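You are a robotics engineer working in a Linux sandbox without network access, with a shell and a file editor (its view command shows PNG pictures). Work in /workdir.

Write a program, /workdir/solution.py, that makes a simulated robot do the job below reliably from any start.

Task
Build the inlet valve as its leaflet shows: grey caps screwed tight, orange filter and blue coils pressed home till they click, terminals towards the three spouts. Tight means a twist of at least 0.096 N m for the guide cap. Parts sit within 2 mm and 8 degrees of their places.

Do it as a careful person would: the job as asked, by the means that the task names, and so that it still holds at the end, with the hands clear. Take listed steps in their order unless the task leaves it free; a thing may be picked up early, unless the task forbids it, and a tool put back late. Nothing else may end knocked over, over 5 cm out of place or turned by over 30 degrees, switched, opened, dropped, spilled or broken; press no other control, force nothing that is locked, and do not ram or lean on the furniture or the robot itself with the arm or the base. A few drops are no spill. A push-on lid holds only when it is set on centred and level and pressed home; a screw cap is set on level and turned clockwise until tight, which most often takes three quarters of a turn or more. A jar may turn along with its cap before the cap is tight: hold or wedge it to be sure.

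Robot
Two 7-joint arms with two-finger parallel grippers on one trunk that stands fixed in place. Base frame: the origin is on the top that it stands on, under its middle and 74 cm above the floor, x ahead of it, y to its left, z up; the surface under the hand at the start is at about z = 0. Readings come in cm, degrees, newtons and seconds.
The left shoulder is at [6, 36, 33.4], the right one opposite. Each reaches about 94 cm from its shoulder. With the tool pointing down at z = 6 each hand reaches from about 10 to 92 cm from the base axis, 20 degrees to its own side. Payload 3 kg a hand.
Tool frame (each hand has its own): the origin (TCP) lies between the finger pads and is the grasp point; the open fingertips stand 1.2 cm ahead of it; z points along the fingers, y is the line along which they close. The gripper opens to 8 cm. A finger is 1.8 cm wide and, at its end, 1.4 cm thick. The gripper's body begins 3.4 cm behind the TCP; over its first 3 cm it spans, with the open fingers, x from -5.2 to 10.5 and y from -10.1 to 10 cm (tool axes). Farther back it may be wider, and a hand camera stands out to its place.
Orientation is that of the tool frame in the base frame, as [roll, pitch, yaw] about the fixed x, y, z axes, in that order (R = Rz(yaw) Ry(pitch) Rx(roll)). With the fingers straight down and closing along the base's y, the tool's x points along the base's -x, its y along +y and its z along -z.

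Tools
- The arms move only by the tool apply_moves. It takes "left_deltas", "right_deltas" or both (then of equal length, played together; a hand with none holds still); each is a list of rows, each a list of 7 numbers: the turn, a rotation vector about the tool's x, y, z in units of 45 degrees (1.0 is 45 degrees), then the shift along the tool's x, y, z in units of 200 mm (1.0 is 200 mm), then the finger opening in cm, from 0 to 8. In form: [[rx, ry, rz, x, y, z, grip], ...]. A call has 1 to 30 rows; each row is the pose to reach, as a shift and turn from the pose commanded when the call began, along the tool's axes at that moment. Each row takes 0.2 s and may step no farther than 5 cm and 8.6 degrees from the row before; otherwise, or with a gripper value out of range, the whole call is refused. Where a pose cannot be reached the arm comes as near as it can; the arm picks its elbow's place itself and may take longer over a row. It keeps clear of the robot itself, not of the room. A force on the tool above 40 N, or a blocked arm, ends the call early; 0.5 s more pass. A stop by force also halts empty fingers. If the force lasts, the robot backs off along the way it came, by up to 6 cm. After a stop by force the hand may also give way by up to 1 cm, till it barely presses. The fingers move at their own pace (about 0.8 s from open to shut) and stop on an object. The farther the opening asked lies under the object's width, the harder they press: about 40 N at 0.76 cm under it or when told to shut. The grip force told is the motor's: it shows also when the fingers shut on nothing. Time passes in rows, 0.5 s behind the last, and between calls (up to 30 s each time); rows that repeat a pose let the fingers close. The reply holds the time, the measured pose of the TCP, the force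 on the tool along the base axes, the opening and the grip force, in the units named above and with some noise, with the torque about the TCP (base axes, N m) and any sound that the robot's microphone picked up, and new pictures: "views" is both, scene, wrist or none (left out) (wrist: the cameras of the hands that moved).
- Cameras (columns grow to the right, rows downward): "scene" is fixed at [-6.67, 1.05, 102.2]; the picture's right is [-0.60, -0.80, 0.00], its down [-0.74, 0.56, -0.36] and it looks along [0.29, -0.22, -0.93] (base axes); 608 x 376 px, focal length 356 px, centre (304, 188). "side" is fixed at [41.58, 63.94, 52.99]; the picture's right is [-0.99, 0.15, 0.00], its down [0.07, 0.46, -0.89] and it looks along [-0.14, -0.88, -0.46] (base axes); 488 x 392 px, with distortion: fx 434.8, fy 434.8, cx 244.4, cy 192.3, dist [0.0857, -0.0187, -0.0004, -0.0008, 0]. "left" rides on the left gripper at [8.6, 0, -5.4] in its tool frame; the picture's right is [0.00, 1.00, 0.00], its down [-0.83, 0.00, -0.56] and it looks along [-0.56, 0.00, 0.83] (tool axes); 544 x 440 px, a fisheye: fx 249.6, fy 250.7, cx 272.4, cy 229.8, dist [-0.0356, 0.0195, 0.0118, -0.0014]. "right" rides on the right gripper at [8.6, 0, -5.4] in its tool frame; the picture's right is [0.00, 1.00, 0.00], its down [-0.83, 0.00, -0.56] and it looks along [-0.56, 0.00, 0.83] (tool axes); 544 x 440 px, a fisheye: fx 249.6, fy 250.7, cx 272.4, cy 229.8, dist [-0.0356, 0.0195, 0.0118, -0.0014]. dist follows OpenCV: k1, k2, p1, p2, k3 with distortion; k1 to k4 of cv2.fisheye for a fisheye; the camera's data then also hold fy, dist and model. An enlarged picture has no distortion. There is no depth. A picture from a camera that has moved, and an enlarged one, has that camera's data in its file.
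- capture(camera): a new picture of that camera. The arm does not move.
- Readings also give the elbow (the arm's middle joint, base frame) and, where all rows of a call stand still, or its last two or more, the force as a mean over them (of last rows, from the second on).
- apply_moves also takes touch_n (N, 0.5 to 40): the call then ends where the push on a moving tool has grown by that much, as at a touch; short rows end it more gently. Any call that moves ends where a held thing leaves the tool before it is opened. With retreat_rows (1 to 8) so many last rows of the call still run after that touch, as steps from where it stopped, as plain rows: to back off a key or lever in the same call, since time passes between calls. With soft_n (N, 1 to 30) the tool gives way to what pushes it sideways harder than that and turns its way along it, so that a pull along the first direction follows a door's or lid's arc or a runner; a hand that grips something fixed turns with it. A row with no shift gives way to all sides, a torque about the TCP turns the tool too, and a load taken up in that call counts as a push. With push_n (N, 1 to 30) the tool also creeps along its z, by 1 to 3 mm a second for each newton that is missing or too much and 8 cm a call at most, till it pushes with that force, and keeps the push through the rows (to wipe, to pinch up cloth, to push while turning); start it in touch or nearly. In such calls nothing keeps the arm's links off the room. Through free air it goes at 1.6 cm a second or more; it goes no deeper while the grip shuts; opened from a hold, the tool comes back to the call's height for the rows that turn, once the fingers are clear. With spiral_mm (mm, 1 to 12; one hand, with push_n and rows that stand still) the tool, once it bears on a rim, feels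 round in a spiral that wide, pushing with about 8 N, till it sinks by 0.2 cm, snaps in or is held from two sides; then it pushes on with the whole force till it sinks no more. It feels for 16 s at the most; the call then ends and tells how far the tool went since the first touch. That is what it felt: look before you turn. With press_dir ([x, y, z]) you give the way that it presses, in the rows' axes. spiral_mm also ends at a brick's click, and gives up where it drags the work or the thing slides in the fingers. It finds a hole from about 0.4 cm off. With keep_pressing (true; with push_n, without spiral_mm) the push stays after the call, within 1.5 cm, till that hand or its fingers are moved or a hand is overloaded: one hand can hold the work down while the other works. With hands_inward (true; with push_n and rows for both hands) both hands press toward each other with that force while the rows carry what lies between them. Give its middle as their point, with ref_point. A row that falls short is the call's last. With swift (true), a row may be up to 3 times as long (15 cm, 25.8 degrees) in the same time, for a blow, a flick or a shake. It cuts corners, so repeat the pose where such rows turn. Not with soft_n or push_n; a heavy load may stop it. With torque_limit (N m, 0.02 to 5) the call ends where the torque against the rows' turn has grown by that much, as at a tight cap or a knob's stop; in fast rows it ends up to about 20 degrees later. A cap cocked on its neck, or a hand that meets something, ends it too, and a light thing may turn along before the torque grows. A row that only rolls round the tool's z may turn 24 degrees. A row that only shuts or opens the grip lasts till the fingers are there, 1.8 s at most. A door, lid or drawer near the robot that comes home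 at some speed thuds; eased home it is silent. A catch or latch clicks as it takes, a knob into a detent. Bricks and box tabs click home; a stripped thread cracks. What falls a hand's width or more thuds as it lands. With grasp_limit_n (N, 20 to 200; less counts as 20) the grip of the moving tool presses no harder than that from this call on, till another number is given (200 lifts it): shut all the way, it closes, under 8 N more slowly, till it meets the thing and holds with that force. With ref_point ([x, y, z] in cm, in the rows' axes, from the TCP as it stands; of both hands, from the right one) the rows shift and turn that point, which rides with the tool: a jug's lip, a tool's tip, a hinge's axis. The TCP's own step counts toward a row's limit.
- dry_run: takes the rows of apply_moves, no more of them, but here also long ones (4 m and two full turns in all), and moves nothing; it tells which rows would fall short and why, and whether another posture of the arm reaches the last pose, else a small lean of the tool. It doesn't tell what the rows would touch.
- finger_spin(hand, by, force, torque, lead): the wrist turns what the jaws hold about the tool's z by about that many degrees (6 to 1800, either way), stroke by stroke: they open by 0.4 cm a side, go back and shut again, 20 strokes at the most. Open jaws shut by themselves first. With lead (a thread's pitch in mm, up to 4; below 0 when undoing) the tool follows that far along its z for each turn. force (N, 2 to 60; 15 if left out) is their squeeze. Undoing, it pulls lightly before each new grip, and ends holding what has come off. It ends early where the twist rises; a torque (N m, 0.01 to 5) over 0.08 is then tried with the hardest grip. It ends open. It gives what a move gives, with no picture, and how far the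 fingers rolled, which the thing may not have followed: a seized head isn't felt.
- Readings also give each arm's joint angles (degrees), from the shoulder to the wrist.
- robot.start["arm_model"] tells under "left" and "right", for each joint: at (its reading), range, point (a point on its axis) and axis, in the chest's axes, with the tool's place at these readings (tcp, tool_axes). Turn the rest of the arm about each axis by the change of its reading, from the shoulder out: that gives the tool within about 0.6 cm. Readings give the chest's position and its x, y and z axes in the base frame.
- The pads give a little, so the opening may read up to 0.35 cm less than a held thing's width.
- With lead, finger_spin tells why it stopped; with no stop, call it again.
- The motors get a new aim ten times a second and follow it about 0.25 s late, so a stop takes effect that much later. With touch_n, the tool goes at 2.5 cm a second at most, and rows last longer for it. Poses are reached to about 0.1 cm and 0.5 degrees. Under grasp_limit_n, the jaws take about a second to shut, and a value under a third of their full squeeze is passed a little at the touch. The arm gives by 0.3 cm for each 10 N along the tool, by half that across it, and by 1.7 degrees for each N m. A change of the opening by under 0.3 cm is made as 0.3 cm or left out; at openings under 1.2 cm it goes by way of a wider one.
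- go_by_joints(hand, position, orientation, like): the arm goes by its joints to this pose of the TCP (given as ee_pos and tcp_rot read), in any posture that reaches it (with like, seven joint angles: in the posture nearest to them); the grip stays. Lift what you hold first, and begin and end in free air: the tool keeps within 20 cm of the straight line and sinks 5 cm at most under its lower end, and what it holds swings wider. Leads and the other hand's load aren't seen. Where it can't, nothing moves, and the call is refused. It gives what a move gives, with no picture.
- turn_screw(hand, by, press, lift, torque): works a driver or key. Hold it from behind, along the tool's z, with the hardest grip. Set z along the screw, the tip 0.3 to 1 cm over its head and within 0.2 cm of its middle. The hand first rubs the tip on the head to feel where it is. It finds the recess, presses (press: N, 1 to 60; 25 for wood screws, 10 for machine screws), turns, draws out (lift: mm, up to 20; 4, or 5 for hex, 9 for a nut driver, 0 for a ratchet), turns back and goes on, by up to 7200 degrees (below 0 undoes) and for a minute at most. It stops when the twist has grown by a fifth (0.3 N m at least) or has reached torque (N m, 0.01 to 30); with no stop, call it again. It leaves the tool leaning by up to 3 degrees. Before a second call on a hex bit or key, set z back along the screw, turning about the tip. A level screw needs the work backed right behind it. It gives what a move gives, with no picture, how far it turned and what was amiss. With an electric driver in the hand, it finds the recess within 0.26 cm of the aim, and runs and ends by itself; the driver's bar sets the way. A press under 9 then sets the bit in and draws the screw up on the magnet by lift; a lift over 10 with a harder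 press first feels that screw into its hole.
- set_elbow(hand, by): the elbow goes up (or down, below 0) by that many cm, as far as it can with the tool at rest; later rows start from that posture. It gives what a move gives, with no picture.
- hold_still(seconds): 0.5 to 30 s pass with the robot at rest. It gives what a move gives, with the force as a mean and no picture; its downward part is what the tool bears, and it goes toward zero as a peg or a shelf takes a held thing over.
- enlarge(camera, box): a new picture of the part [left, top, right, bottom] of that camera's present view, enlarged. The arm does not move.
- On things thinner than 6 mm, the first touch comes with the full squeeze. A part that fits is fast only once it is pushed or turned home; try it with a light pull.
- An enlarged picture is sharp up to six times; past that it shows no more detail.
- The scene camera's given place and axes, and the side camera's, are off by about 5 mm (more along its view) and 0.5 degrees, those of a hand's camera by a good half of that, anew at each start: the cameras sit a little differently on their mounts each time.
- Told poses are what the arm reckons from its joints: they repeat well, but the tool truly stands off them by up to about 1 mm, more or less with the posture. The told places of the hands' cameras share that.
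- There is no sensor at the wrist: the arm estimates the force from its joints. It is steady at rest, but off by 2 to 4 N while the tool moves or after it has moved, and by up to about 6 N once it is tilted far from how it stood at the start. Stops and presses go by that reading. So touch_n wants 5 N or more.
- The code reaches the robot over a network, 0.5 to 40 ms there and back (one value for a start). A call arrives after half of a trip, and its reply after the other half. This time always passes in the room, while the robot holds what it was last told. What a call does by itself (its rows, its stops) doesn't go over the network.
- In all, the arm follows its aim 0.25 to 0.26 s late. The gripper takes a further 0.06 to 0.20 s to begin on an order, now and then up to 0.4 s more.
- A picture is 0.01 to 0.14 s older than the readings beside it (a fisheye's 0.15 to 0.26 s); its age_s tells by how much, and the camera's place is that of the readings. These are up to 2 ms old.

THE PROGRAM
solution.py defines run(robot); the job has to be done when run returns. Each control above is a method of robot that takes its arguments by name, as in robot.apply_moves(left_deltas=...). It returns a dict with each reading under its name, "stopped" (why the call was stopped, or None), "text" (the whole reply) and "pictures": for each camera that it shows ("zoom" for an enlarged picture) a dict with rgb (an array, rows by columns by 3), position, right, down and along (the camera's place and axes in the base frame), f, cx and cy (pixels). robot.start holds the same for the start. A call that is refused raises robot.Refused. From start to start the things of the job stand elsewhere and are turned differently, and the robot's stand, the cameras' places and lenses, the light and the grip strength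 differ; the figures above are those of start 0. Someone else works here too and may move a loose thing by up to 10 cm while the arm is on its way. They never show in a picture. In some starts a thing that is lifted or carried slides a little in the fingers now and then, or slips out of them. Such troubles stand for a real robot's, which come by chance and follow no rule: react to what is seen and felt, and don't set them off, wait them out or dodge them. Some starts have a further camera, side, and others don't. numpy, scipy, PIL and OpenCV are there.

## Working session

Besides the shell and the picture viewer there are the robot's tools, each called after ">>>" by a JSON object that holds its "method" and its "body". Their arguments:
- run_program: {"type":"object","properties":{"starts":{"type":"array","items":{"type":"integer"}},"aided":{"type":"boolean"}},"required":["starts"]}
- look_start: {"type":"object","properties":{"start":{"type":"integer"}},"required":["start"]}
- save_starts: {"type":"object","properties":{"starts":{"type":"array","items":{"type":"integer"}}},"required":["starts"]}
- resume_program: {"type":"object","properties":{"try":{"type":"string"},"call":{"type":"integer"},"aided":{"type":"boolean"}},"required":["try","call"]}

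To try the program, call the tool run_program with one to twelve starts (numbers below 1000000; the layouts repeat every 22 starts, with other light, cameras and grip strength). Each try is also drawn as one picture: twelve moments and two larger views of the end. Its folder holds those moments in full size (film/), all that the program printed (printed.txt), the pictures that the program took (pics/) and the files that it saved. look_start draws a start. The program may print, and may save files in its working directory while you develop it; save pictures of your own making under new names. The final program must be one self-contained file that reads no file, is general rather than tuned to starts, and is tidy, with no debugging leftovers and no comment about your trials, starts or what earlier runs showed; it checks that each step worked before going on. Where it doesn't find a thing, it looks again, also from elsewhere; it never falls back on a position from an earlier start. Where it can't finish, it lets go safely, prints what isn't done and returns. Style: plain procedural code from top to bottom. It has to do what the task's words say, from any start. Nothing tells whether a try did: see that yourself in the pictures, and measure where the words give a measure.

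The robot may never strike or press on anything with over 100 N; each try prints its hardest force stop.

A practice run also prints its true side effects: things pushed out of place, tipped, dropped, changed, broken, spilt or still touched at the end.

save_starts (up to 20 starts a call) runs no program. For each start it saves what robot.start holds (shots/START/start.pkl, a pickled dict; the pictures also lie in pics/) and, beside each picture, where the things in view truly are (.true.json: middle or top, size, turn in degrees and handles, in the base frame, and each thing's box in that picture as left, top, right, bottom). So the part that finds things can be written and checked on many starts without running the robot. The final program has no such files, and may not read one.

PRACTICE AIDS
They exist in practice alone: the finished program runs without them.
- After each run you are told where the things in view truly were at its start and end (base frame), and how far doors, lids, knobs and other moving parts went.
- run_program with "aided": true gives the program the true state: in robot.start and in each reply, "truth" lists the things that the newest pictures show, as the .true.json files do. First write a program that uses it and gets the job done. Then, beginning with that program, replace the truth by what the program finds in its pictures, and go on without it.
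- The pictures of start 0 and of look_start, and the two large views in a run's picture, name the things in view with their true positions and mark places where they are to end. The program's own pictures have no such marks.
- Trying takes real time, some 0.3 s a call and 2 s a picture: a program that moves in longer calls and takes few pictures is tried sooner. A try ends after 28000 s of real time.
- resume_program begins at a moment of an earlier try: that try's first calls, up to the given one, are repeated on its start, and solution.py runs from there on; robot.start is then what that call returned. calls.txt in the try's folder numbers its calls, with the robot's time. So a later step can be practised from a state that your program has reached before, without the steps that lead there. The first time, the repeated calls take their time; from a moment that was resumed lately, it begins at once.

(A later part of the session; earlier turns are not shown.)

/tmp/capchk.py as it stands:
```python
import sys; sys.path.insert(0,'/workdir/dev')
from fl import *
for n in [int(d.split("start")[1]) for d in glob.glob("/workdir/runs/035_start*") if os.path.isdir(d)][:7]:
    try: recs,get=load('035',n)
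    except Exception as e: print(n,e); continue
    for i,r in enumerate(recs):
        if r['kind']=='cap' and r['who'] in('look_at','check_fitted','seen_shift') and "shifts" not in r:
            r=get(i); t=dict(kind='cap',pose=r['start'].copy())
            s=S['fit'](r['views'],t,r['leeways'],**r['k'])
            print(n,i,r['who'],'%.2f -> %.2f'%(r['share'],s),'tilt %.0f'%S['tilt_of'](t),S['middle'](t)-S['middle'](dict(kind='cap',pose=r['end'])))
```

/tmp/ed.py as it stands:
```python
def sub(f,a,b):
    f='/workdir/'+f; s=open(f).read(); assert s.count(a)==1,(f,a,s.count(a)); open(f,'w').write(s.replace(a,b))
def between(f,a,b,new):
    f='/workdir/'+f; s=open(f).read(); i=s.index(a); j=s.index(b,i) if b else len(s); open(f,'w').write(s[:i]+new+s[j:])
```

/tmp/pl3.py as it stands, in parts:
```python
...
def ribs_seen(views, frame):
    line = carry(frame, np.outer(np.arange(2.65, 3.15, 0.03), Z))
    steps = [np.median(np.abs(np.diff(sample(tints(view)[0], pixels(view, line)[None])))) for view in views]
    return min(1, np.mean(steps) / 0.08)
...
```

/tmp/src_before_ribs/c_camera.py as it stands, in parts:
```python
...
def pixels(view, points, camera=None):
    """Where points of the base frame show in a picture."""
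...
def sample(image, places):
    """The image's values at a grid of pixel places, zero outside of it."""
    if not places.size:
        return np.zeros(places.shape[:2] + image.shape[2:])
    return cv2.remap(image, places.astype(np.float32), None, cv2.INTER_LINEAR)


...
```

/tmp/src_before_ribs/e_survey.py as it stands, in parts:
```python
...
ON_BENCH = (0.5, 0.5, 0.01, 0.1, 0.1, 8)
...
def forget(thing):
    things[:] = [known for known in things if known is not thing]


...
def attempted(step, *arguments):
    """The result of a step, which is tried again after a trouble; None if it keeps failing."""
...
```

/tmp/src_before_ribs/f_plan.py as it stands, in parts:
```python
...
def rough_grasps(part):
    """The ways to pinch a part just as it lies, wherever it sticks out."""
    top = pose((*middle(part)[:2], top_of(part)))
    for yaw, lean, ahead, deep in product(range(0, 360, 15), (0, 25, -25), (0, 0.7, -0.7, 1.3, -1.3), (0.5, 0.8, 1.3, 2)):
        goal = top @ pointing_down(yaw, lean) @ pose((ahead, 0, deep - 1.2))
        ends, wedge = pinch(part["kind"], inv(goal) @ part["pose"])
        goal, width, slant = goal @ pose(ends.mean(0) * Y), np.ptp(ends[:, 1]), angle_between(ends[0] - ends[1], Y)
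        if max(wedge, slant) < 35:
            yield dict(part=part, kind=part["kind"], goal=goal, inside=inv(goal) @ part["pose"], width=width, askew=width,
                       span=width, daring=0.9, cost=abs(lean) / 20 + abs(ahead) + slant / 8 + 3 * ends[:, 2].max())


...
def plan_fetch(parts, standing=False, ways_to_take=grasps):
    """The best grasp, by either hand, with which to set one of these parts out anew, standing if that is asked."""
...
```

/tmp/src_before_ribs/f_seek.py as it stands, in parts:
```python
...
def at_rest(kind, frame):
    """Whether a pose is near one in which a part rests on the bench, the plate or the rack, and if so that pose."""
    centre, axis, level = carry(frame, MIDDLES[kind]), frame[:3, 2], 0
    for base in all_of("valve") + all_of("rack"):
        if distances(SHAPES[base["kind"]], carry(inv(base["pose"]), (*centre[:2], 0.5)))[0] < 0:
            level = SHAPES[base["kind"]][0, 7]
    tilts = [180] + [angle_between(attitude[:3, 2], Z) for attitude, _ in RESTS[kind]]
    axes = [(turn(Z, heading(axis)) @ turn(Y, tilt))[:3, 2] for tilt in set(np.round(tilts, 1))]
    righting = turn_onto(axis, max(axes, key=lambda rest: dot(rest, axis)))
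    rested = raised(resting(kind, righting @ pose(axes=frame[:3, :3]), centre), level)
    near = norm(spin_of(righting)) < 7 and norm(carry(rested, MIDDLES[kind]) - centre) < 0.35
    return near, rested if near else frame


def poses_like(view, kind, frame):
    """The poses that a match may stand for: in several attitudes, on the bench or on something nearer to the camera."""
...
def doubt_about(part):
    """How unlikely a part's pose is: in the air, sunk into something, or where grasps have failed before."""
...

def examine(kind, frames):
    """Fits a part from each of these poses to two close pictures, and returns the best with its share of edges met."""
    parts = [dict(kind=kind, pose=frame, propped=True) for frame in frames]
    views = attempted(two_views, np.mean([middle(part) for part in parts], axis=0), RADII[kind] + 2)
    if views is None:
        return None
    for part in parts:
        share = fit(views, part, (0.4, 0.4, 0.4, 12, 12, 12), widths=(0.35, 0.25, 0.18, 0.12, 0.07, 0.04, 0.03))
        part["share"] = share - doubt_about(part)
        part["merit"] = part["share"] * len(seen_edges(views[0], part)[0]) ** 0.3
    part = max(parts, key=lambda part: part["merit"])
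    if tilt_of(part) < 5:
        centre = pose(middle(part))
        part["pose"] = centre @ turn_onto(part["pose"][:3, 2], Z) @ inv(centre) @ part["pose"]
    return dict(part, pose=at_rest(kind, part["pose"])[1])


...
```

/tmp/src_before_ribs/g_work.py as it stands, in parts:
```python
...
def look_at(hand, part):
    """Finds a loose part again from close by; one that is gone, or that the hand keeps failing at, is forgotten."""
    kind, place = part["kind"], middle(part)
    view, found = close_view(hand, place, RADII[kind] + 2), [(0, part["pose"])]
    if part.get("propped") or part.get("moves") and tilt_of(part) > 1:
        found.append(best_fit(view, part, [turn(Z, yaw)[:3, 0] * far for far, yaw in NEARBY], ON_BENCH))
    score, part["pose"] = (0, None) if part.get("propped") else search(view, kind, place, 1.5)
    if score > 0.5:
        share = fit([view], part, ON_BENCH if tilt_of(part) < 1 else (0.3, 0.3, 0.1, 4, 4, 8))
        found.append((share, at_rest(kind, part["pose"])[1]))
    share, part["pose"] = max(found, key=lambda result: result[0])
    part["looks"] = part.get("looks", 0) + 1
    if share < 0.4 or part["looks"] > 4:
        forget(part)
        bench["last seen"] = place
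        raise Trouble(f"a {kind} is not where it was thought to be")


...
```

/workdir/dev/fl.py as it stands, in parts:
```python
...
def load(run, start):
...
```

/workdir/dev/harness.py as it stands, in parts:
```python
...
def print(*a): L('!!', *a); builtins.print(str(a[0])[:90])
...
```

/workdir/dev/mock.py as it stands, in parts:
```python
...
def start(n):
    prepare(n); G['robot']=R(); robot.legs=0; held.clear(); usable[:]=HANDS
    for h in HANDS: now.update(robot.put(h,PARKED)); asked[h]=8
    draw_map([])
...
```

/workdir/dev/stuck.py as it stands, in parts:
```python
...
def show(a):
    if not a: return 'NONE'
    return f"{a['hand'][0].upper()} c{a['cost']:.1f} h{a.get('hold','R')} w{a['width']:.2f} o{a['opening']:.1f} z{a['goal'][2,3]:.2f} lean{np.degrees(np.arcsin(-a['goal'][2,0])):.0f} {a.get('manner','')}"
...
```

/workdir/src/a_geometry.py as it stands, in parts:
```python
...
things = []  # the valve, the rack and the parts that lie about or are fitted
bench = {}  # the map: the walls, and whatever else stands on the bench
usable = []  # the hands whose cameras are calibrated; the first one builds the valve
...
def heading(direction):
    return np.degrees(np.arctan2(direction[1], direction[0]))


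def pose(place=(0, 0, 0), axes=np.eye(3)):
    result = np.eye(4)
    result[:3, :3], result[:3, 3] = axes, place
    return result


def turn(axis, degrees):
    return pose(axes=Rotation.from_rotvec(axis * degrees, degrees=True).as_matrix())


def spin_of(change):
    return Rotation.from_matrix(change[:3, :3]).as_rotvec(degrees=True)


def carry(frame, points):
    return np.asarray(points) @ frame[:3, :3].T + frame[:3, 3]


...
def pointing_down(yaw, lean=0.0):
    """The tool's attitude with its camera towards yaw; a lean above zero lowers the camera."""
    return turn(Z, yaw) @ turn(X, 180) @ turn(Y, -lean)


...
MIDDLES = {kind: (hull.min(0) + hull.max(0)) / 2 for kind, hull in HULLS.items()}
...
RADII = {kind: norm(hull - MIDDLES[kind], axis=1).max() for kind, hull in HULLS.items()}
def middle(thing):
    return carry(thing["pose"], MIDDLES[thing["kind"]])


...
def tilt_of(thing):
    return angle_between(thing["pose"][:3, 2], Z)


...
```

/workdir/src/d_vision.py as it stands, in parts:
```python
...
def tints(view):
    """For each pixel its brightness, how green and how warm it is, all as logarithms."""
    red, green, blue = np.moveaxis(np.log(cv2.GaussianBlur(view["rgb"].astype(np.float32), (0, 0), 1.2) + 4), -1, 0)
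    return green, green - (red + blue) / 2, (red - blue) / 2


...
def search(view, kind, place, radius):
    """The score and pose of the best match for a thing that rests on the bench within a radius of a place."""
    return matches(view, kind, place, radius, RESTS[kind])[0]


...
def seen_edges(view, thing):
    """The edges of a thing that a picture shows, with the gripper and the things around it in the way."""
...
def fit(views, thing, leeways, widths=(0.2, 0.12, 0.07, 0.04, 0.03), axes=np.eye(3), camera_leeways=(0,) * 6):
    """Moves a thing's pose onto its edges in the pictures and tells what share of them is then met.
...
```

```bash
cd /workdir && python /tmp/capchk.py 2>&1 | awk '{print $3,$4,$6,$8}' | sort -k4,4n -k1,1 | tr '\n' ';'
```

```text
look_at 0.50 0.54 0;look_at 0.52 0.54 0;look_at 0.59 0.63 0;look_at 0.60 0.66 0;look_at 0.61 0.66 0;look_at 0.61 0.68 0;look_at 0.61 0.68 0;look_at 0.62 0.70 0;look_at 0.63 0.68 0;look_at 0.63 0.71 0;look_at 0.64 0.72 0;look_at 0.65 0.71 0;look_at 0.65 0.73 0;look_at 0.65 0.74 0;look_at 0.66 0.72 0;look_at 0.68 0.77 0;seen_shift 0.54 0.60 0;seen_shift 0.66 0.74 0;seen_shift 0.68 0.73 0;seen_shift 0.69 0.77 0;seen_shift 0.70 0.73 0;seen_shift 0.70 0.74 0;seen_shift 0.70 0.77 0;seen_shift 0.72 0.79 0;seen_shift 0.74 0.79 0;seen_shift 0.74 0.80 0;seen_shift 0.83 0.86 0;seen_shift 0.86 0.88 0;seen_shift 0.87 0.91 0;seen_shift 0.90 0.92 0;look_at 0.52 0.65 109;look_at 0.15 0.12 110;look_at 0.55 0.70 110;look_at 0.56 0.70 110;look_at 0.56 0.71 110;look_at 0.57 0.67 110;look_at 0.64 0.78 110;look_at 0.49 0.71 111;look_at 0.56 0.68 111;look_at 0.57 0.72 111;look_at 0.58 0.71 111;look_at 0.58 0.82 111;look_at 0.61 0.73 111;look_at 0.63 0.76 111;look_at 0.64 0.73 111;look_at 0.64 0.74 111;look_at 0.64 0.76 111;look_at 0.69 0.83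 111;look_at 0.48 0.55 112;look_at 0.54 0.65 112;look_at 0.59 0.67 112;look_at 0.54 0.63 113;look_at 0.59 0.88 113;look_at 0.65 0.78 114;look_at 0.11 0.17 115;look_at 0.61 0.72 116;look_at 0.26 0.36 117;
```

```bash
cd /workdir && python - <<'EOF'
exec(open('/workdir/dev/ed.py').read())
between('src/f_seek.py','def examine(kind, frames):','    part = max(parts','''def ribs_seen(views, frame):
    """From 0 to 1, how plainly the pictures show the turns of a spring where a plunger in this pose has it."""
    line = carry(frame, np.outer(np.arange(2.65, 3.15, 0.03), Z))
    steps = [np.median(np.abs(np.diff(sample(tints(view)[0], pixels(view, line)[None])))) for view in views]
    return min(1, np.mean(steps) / 0.08)


def examine(kind, frames):
    """Fits a part from these poses and others like them to two close pictures, and returns the best with its share."""
    places = [carry(frame, MIDDLES[kind]) for frame in frames]
    views = attempted(two_views, np.mean(places, axis=0), RADII[kind] + 2)
    if views is None:
        return None
    if len(frames) > 1:
        frames = frames + poses_like(views[0], kind, search(views[0], kind, places[0], 1.2)[1])
        frames += [frame @ pose(2.6 * Z) @ turn(Y, 180) for frame in frames if kind == "plunger" and abs(frame[2, 2]) < 0.6]
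    parts = [dict(kind=kind, pose=frame, propped=True) for frame in frames]
    for part in parts:
        share = fit(views, part, (0.4, 0.4, 0.4, 12, 12, 12), widths=(0.35, 0.25, 0.18, 0.12, 0.07, 0.04, 0.03))
        part["share"] = share - doubt_about(part) + (kind == "plunger") * (0.35 * ribs_seen(views, part["pose"]) - 0.23)
        part["merit"] = part["share"] * len(seen_edges(views[0], part)[0]) ** 0.3
''')
between('src/g_work.py','    score, part["pose"] = (0, None) if part.get("propped")','        forget(part)\n        bench["last seen"] = place','''    if not part.get("propped"):
        score, part["pose"] = search(view, kind, place, 1.5)
        if score > 0.5:
            share = fit([view], part, ON_BENCH if tilt_of(part) < 1 else (0.3, 0.3, 0.1, 4, 4, 8))
            found.append((share, at_rest(kind, part["pose"])[1]))
    share, part["pose"] = max(found, key=lambda result: result[0])
    part["looks"] = part.get("looks", 0) + 1
    end_for_end = kind == "plunger" and tilt_of(part) > 45 and ribs_seen([view], part["pose"]) < 0.3
    if share < 0.4 or part["looks"] > 4 or end_for_end:
''')
sub('src/f_seek.py','near = norm(spin_of(righting)) < 7 and','near = norm(spin_of(righting)) < 8 and')
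sub('src/f_plan.py','''        goal = top @ pointing_down(yaw, lean) @''','''        goal = top @ pointing_down(heading(part["pose"][:3, 2]) + yaw, lean) @''')
EOF
sed -n '/^def look_at(/,/^def grips_part/p' src/g_work.py; sed -n '/^def examine/,/^def look_for/p' src/f_seek.py; cat dev/stuck.py; cat dev/mk2.sh
```

```text
def look_at(hand, part):
    """Finds a loose part again from close by; one that is gone, or that the hand keeps failing at, is forgotten."""
    kind, place = part["kind"], middle(part)
    view, found = close_view(hand, place, RADII[kind] + 2), [(0, part["pose"])]
    if part.get("propped") or part.get("moves") and tilt_of(part) > 1:
        found.append(best_fit(view, part, [turn(Z, yaw)[:3, 0] * far for far, yaw in NEARBY], ON_BENCH))
    if not part.get("propped"):
        score, part["pose"] = search(view, kind, place, 1.5)
        if score > 0.5:
            share = fit([view], part, ON_BENCH if tilt_of(part) < 1 else (0.3, 0.3, 0.1, 4, 4, 8))
            found.append((share, at_rest(kind, part["pose"])[1]))
    share, part["pose"] = max(found, key=lambda result: result[0])
    part["looks"] = part.get("looks", 0) + 1
    end_for_end = kind == "plunger" and tilt_of(part) > 45 and ribs_seen([view], part["pose"]) < 0.3
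    if share < 0.4 or part["looks"] > 4 or end_for_end:
        forget(part)
        bench["last seen"] = place
        raise Trouble(f"a {kind} is not where it was thought to be")


def grips_part(hand, width):
def examine(kind, frames):
    """Fits a part from these poses and others like them to two close pictures, and returns the best with its share."""
    places = [carry(frame, MIDDLES[kind]) for frame in frames]
    views = attempted(two_views, np.mean(places, axis=0), RADII[kind] + 2)
    if views is None:
        return None
    if len(frames) > 1:
        frames = frames + poses_like(views[0], kind, search(views[0], kind, places[0], 1.2)[1])
        frames += [frame @ pose(2.6 * Z) @ turn(Y, 180) for frame in frames if kind == "plunger" and abs(frame[2, 2]) < 0.6]
    parts = [dict(kind=kind, pose=frame, propped=True) for frame in frames]
    for part in parts:
        share = fit(views, part, (0.4, 0.4, 0.4, 12, 12, 12), widths=(0.35, 0.25, 0.18, 0.12, 0.07, 0.04, 0.03))
        part["share"] = share - doubt_about(part) + (kind == "plunger") * (0.35 * ribs_seen(views, part["pose"]) - 0.23)
        part["merit"] = part["share"] * len(seen_edges(views[0], part)[0]) ** 0.3
    part = max(parts, key=lambda part: part["merit"])
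    if tilt_of(part) < 5:
        centre = pose(middle(part))
        part["pose"] = centre @ turn_onto(part["pose"][:3, 2], Z) @ inv(centre) @ part["pose"]
    return dict(part, pose=at_rest(kind, part["pose"])[1])


def look_for(kind):
import sys; sys.path.insert(0,'/workdir/dev')
from mock import *
def show(a):
    if not a: return 'NONE'
    return f"{a['hand'][0].upper()} c{a['cost']:.1f} h{a.get('hold','R')} w{a['width']:.2f} o{a['opening']:.1f} z{a['goal'][2,3]:.2f} lean{np.degrees(np.arcsin(-a['goal'][2,0])):.0f} {a.get('manner','')}"
def case(n,kind,at,tilt,yaw):
    start(n); usable[:]=bench['usable']
    part=dict(kind=kind,pose=turn(Z,yaw)@turn(Y,tilt),propped=True); part['pose']=pose(np.array(at)-middle(part))@part['pose']; part['pose']=at_rest(kind,part['pose'])[1]; at=middle(part); things.append(part)
    out=[]
    for ways in (grasps,rough_grasps):
        t0=time.process_time(); out.append(show(plan_fetch([part],ways_to_take=ways))+f' {time.process_time()-t0:.0f}s')
    print(n,kind,at,'gap %.2f'%min(gap_between(SHAPES[kind],HULLS[kind],part['pose'],t) for t in things if t is not part),*out,sep=' | ',flush=True)
import glob
for n,i in ((3,2),(20,3),(4,4),(14,2),(15,11),(19,1)):
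    e=pickle.load(open(f'/workdir/runs/038_start{n}/exams.pkl','rb'))[i]['result']
    case(n,e['kind'],middle(e).round(2),tilt_of(e),heading(e['pose'][:3,2]))
for yaw in (45,135,225,315): case(21,'diaphragm',(23.7,-17,2.2),86,yaw)
case(4,'plunger',(25.5,-23.5,0.35),90,90); case(4,'plunger',(29.5,-3.0,0.35),90,0); case(4,'plunger',(49.7,-23,0.35),90,90); case(4,'plunger',(29.5,-58.6,0.35),90,0)
case(4,'plunger',(28,-21,1.37),90,0); case(4,'plunger',(27.5,-22.5,1.37),90,0)
#!/bin/bash
# run the mock on the given layouts, two at a time
cd /workdir; export OMP_NUM_THREADS=1 OPENBLAS_NUM_THREADS=1; mkdir -p /tmp/mock; rm -rf /tmp/msrc; cp -r src /tmp/msrc; export SRC=/tmp/msrc
printf '%s\n' "$@" | xargs -P2 -I{} sh -c 'timeout 500 python dev/mock.py {} > /tmp/mock/{}.txt 2>&1'
for n in "$@"; do cat /tmp/mock/$n.txt | tr '\n' ' ' | cut -c1-600; echo; done | grep .
```

```bash
cd /workdir && cat >> dev/stuck.py <<'EOF'
print('041 cases')
for n,i in ((0,3),(4,7),(11,14),(14,26),(20,11),(12,11),(15,4)):
    E=pickle.load(open(f'/workdir/runs/041_start{n}/exams.pkl','rb'))[i]; e=E['result']
    start(n); usable[:]=bench['usable']; things[:]=[dict(t) for t in E['things']]; part=dict(e); things.append(part)
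    print(n,i,middle(part),*[show(plan_fetch([part],ways_to_take=w)) for w in (grasps,rough_grasps)],sep=' | ',flush=True)
EOF
OMP_NUM_THREADS=1 timeout 570 python dev/stuck.py 2>&1 | cut -c1-260
```

```text
3 | diaphragm | [ 28.8 -24.    1.8] | gap -0.16 | NONE 3s | L c19.5 hR w2.15 o2.8 z2.39 lean-0  7s
20 | diaphragm | [ 49.5 -23.1   1.2] | gap 2.00 | NONE 0s | NONE 6s
4 | plunger | [33.7 -1.7  1.5] | gap -0.01 | L c15.6 h0 w0.70 o1.7 z2.62 lean-0 (np.float64(89.09142509979723), 0, 0, (0, 0), (0, 0), True) 5s | L c18.1 hR w0.68 o1.7 z2.55 lean-0  6s
14 | plunger | [ 26.1 -26.8   1.3] | gap -0.03 | L c18.6 h0 w0.70 o1.7 z2.44 lean-0 (np.float64(58.22999987531132), 0, 0, (0, 0.65), (0, 0), True) 6s | L c21.1 hR w0.68 o2.3 z2.37 lean-0  6s
15 | plunger | [ 26.5 -21.1   1. ] | gap -0.59 | NONE 3s | NONE 4s
19 | diaphragm | [ 27.1 -19.6   2.4] | gap -0.04 | L c7.2 h0 w1.20 o2.2 z3.50 lean-0 (np.float64(268.84450509804674), 0, 0, (0, 0.65), (0, 0), False) 1s | L c9.3 hR w1.16 o1.8 z2.42 lean-0  4s
21 | diaphragm | [ 23.7 -17.    2.2] | gap -0.32 | NONE 4s | L c20.4 hR w0.69 o2.3 z4.26 lean-25  11s
21 | diaphragm | [ 23.7 -17.    2.2] | gap -0.34 | NONE 4s | NONE 15s
21 | diaphragm | [ 23.7 -17.    2.2] | gap -0.26 | NONE 3s | NONE 14s
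21 | diaphragm | [ 23.7 -17.    2.2] | gap -0.05 | NONE 3s | L c28.4 hR w0.37 o1.0 z4.26 lean25  15s
4 | plunger | [ 25.5 -23.5   0.3] | gap -0.00 | NONE 2s | NONE 4s
4 | plunger | [29.5 -3.   0.3] | gap 0.19 | NONE 3s | NONE 4s
4 | plunger | [ 49.7 -23.    0.3] | gap 2.00 | NONE 1s | NONE 4s
4 | plunger | [ 29.5 -58.6   0.3] | gap 2.00 | NONE 0s | NONE 4s
4 | plunger | [ 28.  -21.    1.3] | gap -0.02 | NONE 8s | NONE 6s
4 | plunger | [ 27.5 -22.5   1.3] | gap -0.04 | NONE 8s | NONE 7s
041 cases
0 | 3 | [ 35.1 -22.5   0.3] | NONE | NONE
4 | 7 | [ 50.2 -24.2   0.3] | NONE | NONE
11 | 14 | [ 34.1 -27.7   1.8] | NONE | NONE
14 | 26 | [ 33.6 -26.2   1.4] | NONE | NONE
20 | 11 | [ 34.8 -26.8   1.3] | NONE | NONE
12 | 11 | [ 42.9 -22.8   0.3] | NONE | L c20.1 hR w0.69 o1.7 z1.38 lean-0 
15 | 4 | [ 37.2 -21.2   0.3] | R c6.4 h0 w0.70 o2.3 z1.61 lean30 (np.float64(0.7613205885243607), 0, 30, (0, -0.65), (0, 0), False) | R c14.6 hR w0.69 o2.3 z1.36 lean-0 
```

```bash
cd /workdir && cat src/b_motion.py
```

```text
# ---------------------------------------------------------------- clearance

MAP_CORNER = np.array([-15.0, -100.0, 0.0])
MAP_CELLS = (106, 150, 45)  # of 1 cm each
TALLEST = 28  # what is taken to stand wherever the bench top has not been seen
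HOVER = 14.0  # the height of the TCP between two steps
HOVERS = (HOVER, 12.0)  # the lower one is for where the wrist can't bend enough
SWING_MARGINS = np.array([1, 5.2, 0, 2.1, 0, 0, 2.1, 0])  # by how much a swing needs wider gaps than a glide


def free_space(points):
    """How far points are from the walls and from the foreign things on the bench."""
    cells = np.moveaxis(points - MAP_CORNER, -1, 0)
    mapped = ndimage.map_coordinates(bench["distance"], cells, order=1, mode="nearest")
    return np.minimum(mapped, np.minimum(points[..., 1] - bench["side wall"], bench["far wall"] - points[..., 0]))


def balls_at(hand, joints):
    """The centres of an arm's balls for each posture; the left arm is the right one's mirror image."""
    axes, origins = link_frames("right", joints)
    return (origins[:, BALL_LINK] + np.einsum("nkij,kj->nki", axes[:, BALL_LINK], BALLS[:, 1:4])) * (1, MIRROR[hand], 1)


def arm_gaps(hand, joints, other_joints):
    """For each posture: the arm's gaps to itself, to the other arm, to the camera pole, to the stand, to the
    room and to the postures that were refused, then the hand's gaps to the stand and to the room."""
    centres, radii = balls_at(hand, joints), BALLS[:, 4]
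    first, second = BALL_PAIRS
    own = norm(centres[:, first] - centres[:, second], axis=-1) - radii[first] - radii[second] - 1
    partner = cdist(centres.reshape(-1, 3), balls_at(other(hand), other_joints)[0]) - radii - 0.8
    pole = CAMERA_POLE[1] - CAMERA_POLE[0]
    along = np.clip(dot(centres - CAMERA_POLE[0], pole) / dot(pole, pole), 0, 1)
    pole = norm(centres - CAMERA_POLE[0] - along[..., None] * pole, axis=-1) - 5.5
    drums = [drum(RADII[thing["kind"]], 0, top_of(thing), PLAIN, 0, *middle(thing)[:2]) for thing in things]
    room, stand = np.minimum(free_space(centres) - 1.0 * ~OF_HAND, centres[..., 2]), np.full(pole.shape, 30.0)
    low = (centres[..., 2] < 24) & (BALL_LINK >= 2)
    near = distances(np.vstack([SHAPES["stand"]] + drums), centres[low])
    stand[low] = (near[:, :len(STAND_MARGINS)] - STAND_MARGINS).min(-1) + 0.9
    room[low] = np.minimum(room[low], near[:, len(STAND_MARGINS):].min(-1, initial=np.inf))
    unlike = np.abs((np.atleast_2d(joints)[:, None] - np.reshape(refused[hand], (-1, 7))) / (4, 4, 4, 4, 4, 4, 20))
    arm = (BALL_LINK >= 2) & ~OF_HAND
    gaps = [own, partner.min(-1).reshape(pole.shape) - radii, pole - radii, (stand - radii)[:, arm], (room - radii)[:, arm],
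            unlike.max(-1) - 2, (stand - radii)[:, OF_HAND], (room - radii)[:, OF_HAND]]
    return np.column_stack([gap.min(1, initial=30) for gap in gaps])


def top_of(thing):
    return (HULLS[thing["kind"]] @ thing["pose"][2, :3]).max() + thing["pose"][2, 3]


@lru_cache(maxsize=None)
def hand_model(opening):
    """The gripper's solids, its body with a margin, and points on their edges."""
    solids = hand_solids(opening)
    solids[6:, 2:4] += 0.25
    solids[6:, 6:8] += (-0.25, 0.25)
    return solids, np.vstack([edges_of(solids[:6], 0.6)[:, :3], corners_of(solids), edges_of(solids[6:], 1.2)[:, :3]])


def gap_between(solids, points, frame, thing):
    """How near a body, given by solids and points in its own frame, comes to a thing; 2 cm at the most."""
    kind = thing["kind"]
    change = inv(thing["pose"]) @ frame
    local = carry(change, points)
    near = local[(np.abs(local - MIDDLES[kind]) < HALVES[kind] + 2).all(1)]
    back = carry(inv(change), HULLS[kind])
    back = back[((back > points.min(0) - 2) & (back < points.max(0) + 2)).all(1)]
    return min(distances(SHAPES[kind], near).min(initial=2), distances(solids, back).min(initial=2))


def stand_gap(points):
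    return (distances(SHAPES["stand"], points) - STAND_MARGINS).min()


def hand_gap(frame, opening, obstacles, daring=0):
    """How near the gripper comes to the room and to these things on its way down to a pose.

    Daring is by how much the fingertips may use up the margin that the map has.
    """
    solids, points = hand_model(round(opening, 1))
    placed = carry(frame, points)
    if placed[:, 2].min() < 0.1:
        return -1.0
    gap = min((free_space(placed) + daring * (points[:, 2] > -1.5)).min() - 0.3, 2 * stand_gap(placed))
    for thing in obstacles:
        if gap > 0 and norm(middle(thing) - frame[:3, 3]) < RADII[thing["kind"]] + 15:
            gap = min([gap] + [gap_between(solids, points, raised(frame, up), thing) for up in (0, 1)])
    return gap


# ---------------------------------------------------------------- planning the arm's way

def steps_between(start, goal, shift, degrees):
    """Poses along the straight way, each within a shift and a turn of the one before."""
    move, spin = goal[:3, 3] - start[:3, 3], spin_of(inv(start) @ goal)
    count = int(max(1, np.ceil(norm(move) / shift), np.ceil(norm(spin) / degrees)))
    return [pose(move * k / count) @ start @ turn(spin, k / count) for k in range(1, count + 1)]


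def glided(hand, joints, start, goal):
    """Where postures end after a glide from one pose to another, and which of them get there."""
    good = np.ones(len(joints), bool)
    for frame in steps_between(start, goal, 8, 25):
        joints, short = follow(hand, joints, frame)
        good &= (short < 0.05) & (leeway(joints) > 1.5)
    return joints, good


def reach(hand, way):
    """The cost and the posture in which to begin a pass along straight lines through these poses.

    The hand's own room at poses down among the things is left to a closer check.
    """
    joints = postures(hand, way[0])
    joints = joints[leeway(joints) > 3]
    passed = [joints[::1 + len(joints) // 30]]
    for start, goal in zip(way, way[1:]):
        joints, good = glided(hand, passed[-1], start, goal)
        passed = [joints[good] for joints in passed + [joints]]
    if not len(passed[0]):
        return np.inf, None
    passed = np.array(passed)
    gaps = np.array([arm_gaps(hand, joints, PARKED) for joints in passed])
    gaps[[False] + [frame[2, 3] < 8.5 for frame in way[1:]], :, -2:] = 30
    swing_gaps = gaps[0] - SWING_MARGINS
    agility = np.linalg.svd(jacobians(hand, *link_frames(hand, passed.reshape(-1, 7))), compute_uv=False)[:, -1]
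    cost = (np.abs(passed[0] - joints_of(hand)).max(1) / 120 + 4 * (swing_gaps.min(1) < 0.6)
            + np.maximum(0, 5 - np.minimum(gaps.min(0), swing_gaps)[:, :-2].min(1)) ** 2 / 5
            + np.maximum(0, 15 - leeway(passed).min(0)) ** 2 / 60
            + np.maximum(0, 7 - agility.reshape(len(passed), -1).min(0)) ** 2 / 5)
    cost[gaps.min((0, 2)) < 0.6] = np.inf
    return cost.min(), passed[0, cost.argmin()]


def change_cost(hand):
    """The cost of having to park the other arm first."""
    return 1.5 if np.abs(joints_of(other(hand)) - PARKED).max() > 8 else 0.0


def repeat_cost(act):
    """The cost of an act for being like those that did not work."""
    return 4 * sum((np.abs(act["goal"] - goal) < (0.3, 0.3, 0.3, 1.5)).all() for goal in unfinished) if "goal" in act else 0


def cheapest(acts, *checks):
    """The act that costs about the least. Each check adds its cost, and is made only where it may matter."""
    queue = sorted((act["cost"] + change_cost(act["hand"]) + repeat_cost(act), 0, number * 0.618 % 1, number)
                   for number, act in enumerate(acts))
    best, worth_trying = None, np.inf
    while queue and queue[0][0] < worth_trying:
        cost, passed, order, number = heapq.heappop(queue)
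        more = checks[passed](acts[number])
        acts[number]["cost"] += more
        worth_trying -= 0.05 if passed else 0
        if passed + 1 < len(checks):
            heapq.heappush(queue, (cost + more - 0.5, passed + 1, order, number))
        elif cost + more < np.inf and (best is None or cost + more < best[0]):
            best = cost + more, acts[number]
            worth_trying = min(worth_trying, cost + more - 0.5)


def add_way(act, ways):
    """Gives an act the best of these ways, each with its cost, and the posture to begin it in."""
    least, ends = np.inf, postures(act["hand"], ways[0][1][-1])
    if len(ends) and (arm_gaps(act["hand"], ends, PARKED)[:, :-2].min(1) > 0.3).any():
        for cost, way in sorted(ways, key=lambda choice: choice[0]):
            more, posture = reach(act["hand"], way) if cost + 2 < least else (np.inf, None)
            if cost + more < least:
                least = cost + more
                act.update(way=way, posture=posture)
    return least


def add_descent(act):
    """Plans the way down to a goal on the bench; near a shoulder the hand may have to glide in from outside."""
    goal = act["goal"]
    outward = min(((goal[:3, 3] - shoulder) * (1, 1, 0) for shoulder in SHOULDER.values()), key=norm)
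    ways = [((HOVER - height) / 3, [raised(goal, height - goal[2, 3]), goal]) for height in (*HOVERS, 9)]
    if norm(outward) < 30:
        ways += [(cost + 1.5, [pose(9 * unit(outward)) @ way[0], *way]) for cost, way in ways]
        ways += [(4, [pose(far * unit(outward) + 2 * Z) @ raised(goal, 5), raised(goal, 5), goal]) for far in (3, 6)]
        ways += [(4, [raised(goal, 4.5), goal])]
    if norm(outward) < 24:
        opening = act.get("opening", 4)
        if "part" in act and goal[2, 2] > -0.9 and all(hand_gap(goal @ pose(-far * Z), opening, things) > 0.1 for far in (1.5, 3, 5)):
            ways += [(4, [goal @ pose(-far * Z), goal]) for far in (7, 10)]
        points = hand_model(round(opening, 1))[1]
        ways = [(cost, way) for cost, way in ways if all(
            stand_gap(carry(frame, points)) > 0.05 for leg in zip(way, way[1:]) for frame in steps_between(*leg, 2, 30))]
    return add_way(act, ways) if ways else np.inf


def add_sighting(act):
    """Plans the way down to a goal on the valve, by a pose from which the camera sees the target steeply."""
    goal, ways = act["goal"], []
    for height in HOVERS:
        over = raised(goal, height - goal[2, 3])
        sight = act["target"] - carry(over, CAMERA)
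        for slant in np.radians([6, 18, 31]):
            ray = goal[:3, :3] @ (-np.sin(slant), 0, np.cos(slant))
            way = [pose(sight - ray * sight[2] / ray[2]) @ over, over, goal] + act.get("after", [])
            ways.append((2 * slant + (HOVER - height) / 4, way))
    return add_way(act, ways)


def joint_line(start, goal):
    return np.linspace(start, goal, int(np.abs(goal - start).max() / 3) + 2)


def route(hand, goal, margin):
    """Postures through which the arm can swing from where it is to the goal posture, or None."""
    ends, resting_arm = np.array([joints_of(hand), goal]), joints_of(other(hand))
    end_gaps = arm_gaps(hand, ends, resting_arm)

    def clear(joints):
        away = np.abs(joints[:, None] - ends).max(-1)
        wanted = np.minimum(margin + SWING_MARGINS, (end_gaps - 0.3 + 0.05 * away[..., None]).min(1))
        return (arm_gaps(hand, joints, resting_arm) >= wanted).all(1) & ((leeway(joints) > 3) | (away.min(1) < 9))

    if clear(joint_line(*ends)).all():
        return [goal]
    stops = [PARKED[None], (PARKED + ends) / 2]
    for joints in ends[:, None]:
        for _ in range(5):
            joints = follow(hand, joints, raised(tool_at(hand, joints), 7))[0]
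            stops.append(joints)
    stops = np.vstack(stops)
    chance = np.random.default_rng()
    for scatter in (20, 45):
        share = chance.random((200, 1))
        mixed = share * chance.choice(stops, 200) + (1 - share) * chance.choice(stops, 200)
        stops = np.vstack([stops, np.clip(mixed + chance.normal(0, scatter, mixed.shape), *(LIMITS + (8, -8)).T)])
    stops = np.vstack([ends, stops[clear(stops)]])
    cost = np.abs(stops[:, None] - stops).max(-1) + norm(stops[:, None] - stops, axis=-1) / 2 + 30
    checked = set()
    for _ in range(1500):
        towards = dijkstra(cost, indices=1, return_predecessors=True)[1]
        if towards[0] < 0:
            break
        path = [0]
        while path[-1] != 1:
            path.append(towards[path[-1]])
        for leg in zip(path, path[1:]):
            if leg not in checked and not clear(joint_line(*stops[list(leg)])).all():
                cost[leg] = cost[leg[::-1]] = 0
                break
            checked.add(leg)
        else:
            return [*stops[path[1:-1]], goal]
    return None


def short_legs(hand, start, goal):
    """Splits a swing into legs on which the tool neither strays far from the straight line nor sinks.

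    High up the robot may end a leg in a posture of its own choice, so that the legs are kept very short there.
    """
    places = link_frames(hand, joint_line(start, goal))[1][:, 6]
    stray = norm(places - np.linspace(places[0], places[-1], len(places)), axis=1).max()
    sure = places[-1, 2] < 42 or np.abs(goal - start)[:6].max() < 11 or goal is PARKED
    if sure and stray < 15 and places[:, 2].min() > min(places[0, 2], places[-1, 2]) - 3:
        return [goal]
    half = (start + goal) / 2
    return short_legs(hand, start, half) + short_legs(hand, half, goal)


# ---------------------------------------------------------------- moving

def command(name, **arguments):
    try:
        reply = getattr(robot, name)(**arguments)
    except robot.Refused as refusal:
        raise Trouble(f"{name} was refused: {refusal}")
    now.update(reply, settled=name in ("hold_still", "capture", "enlarge"))
    heard.extend(line for line in reply["text"].splitlines() if line.startswith("heard"))
    return reply


def rows_for(hand, frames):
    changes = [inv(tool(hand)) @ frame for frame in frames]
    return {hand + "_deltas": [[*map(float, spin_of(change) / 45), *map(float, change[:3, 3] / 20), float(asked[hand])]
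                               for change in changes]}


def glide(hand, goal, pace=3.0, **options):
    """Takes the tool straight to a pose, pace cm a row."""
    pace = max(pace, norm(goal[:3, 3] - tool(hand)[:3, 3]) / 29)
    reply = command("apply_moves", **rows_for(hand, steps_between(tool(hand), goal, pace, 8)), **options)
    if not reply["stopped"] and norm(goal[:3, 3] - tool(hand)[:3, 3]) > 0.8:
        refused[hand].extend([joints_of(hand), follow(hand, joints_of(hand)[None], goal)[0][0]])
        raise Trouble(f"the {hand} hand does not get to where it should")
    return reply


def move(hand, goal, **options):
    """A glide that is to meet nothing."""
    if glide(hand, goal, **options)["stopped"]:
        raise Trouble(f"the {hand} hand was {now['stopped']}")


def lower(hand, goal):
    """A glide down among the things, which ends at a light touch."""
    move(hand, goal, pace=1.0, touch_n=8)


def stand(hand, rows, **options):
    """Rows that keep the pose, for the fingers or for a push."""
    return command("apply_moves", **rows_for(hand, [tool(hand)] * rows), **options)


def set_opening(hand, opening, **options):
    asked[hand] = opening
    return stand(hand, 1, **options)


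def rise(hand, height):
    if tool(hand)[2, 3] < height - 0.5:
        move(hand, raised(tool(hand), height - tool(hand)[2, 3]))


def go_by_joints(hand, joints):
    frame = tool_at(hand, joints)
    angles = Rotation.from_matrix(frame[:3, :3]).as_euler("xyz", degrees=True)
    return command("go_by_joints", hand=hand, position=frame[:3, 3].tolist(), orientation=angles.tolist(),
                   like=joints.tolist())


def swing_leg(hand, start, stop):
    """Goes from one posture to the next, by halves or by a glide if need be; tells whether it kept to the plan."""
    try:
        stopped = go_by_joints(hand, stop)["stopped"]
    except Trouble:
        if np.abs(stop - start).max() > 15:
            return swing_leg(hand, start, (start + stop) / 2) and swing_leg(hand, (start + stop) / 2, stop)
        refused[hand].append(stop)
        stopped = glide(hand, tool_at(hand, stop))["stopped"]
    if stopped:
        refused[hand].append(joints_of(hand))
        go_by_joints(hand, start)
        raise Trouble(f"the {hand} arm was {stopped}")
    return norm(balls_at(hand, stop) - balls_at(hand, joints_of(hand)), axis=-1).max() < 8


def swing(hand, goal):
    """Takes the arm to a posture by its joints."""
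    for _ in range(4):
        if np.abs(joints_of(hand) - goal).max() < 1:
            return
        stops = route(hand, goal, 2.5) or route(hand, goal, 1.2) or route(hand, goal, 0.5)
        if stops is None:
            break
        stops = [end for leg in zip([joints_of(hand)] + stops, stops) for end in short_legs(hand, *leg)]
        if all(swing_leg(hand, *leg) for leg in zip([joints_of(hand)] + stops, stops)):
            return
    if goal is not PARKED:
        refused[hand].append(goal)
    raise Trouble(f"the {hand} arm finds no way to the posture planned")


def travel(hand, goal):
    """Parks the other arm and takes this one to a posture."""
    if change_cost(hand):
        swing(other(hand), PARKED)
    swing(hand, goal)
```

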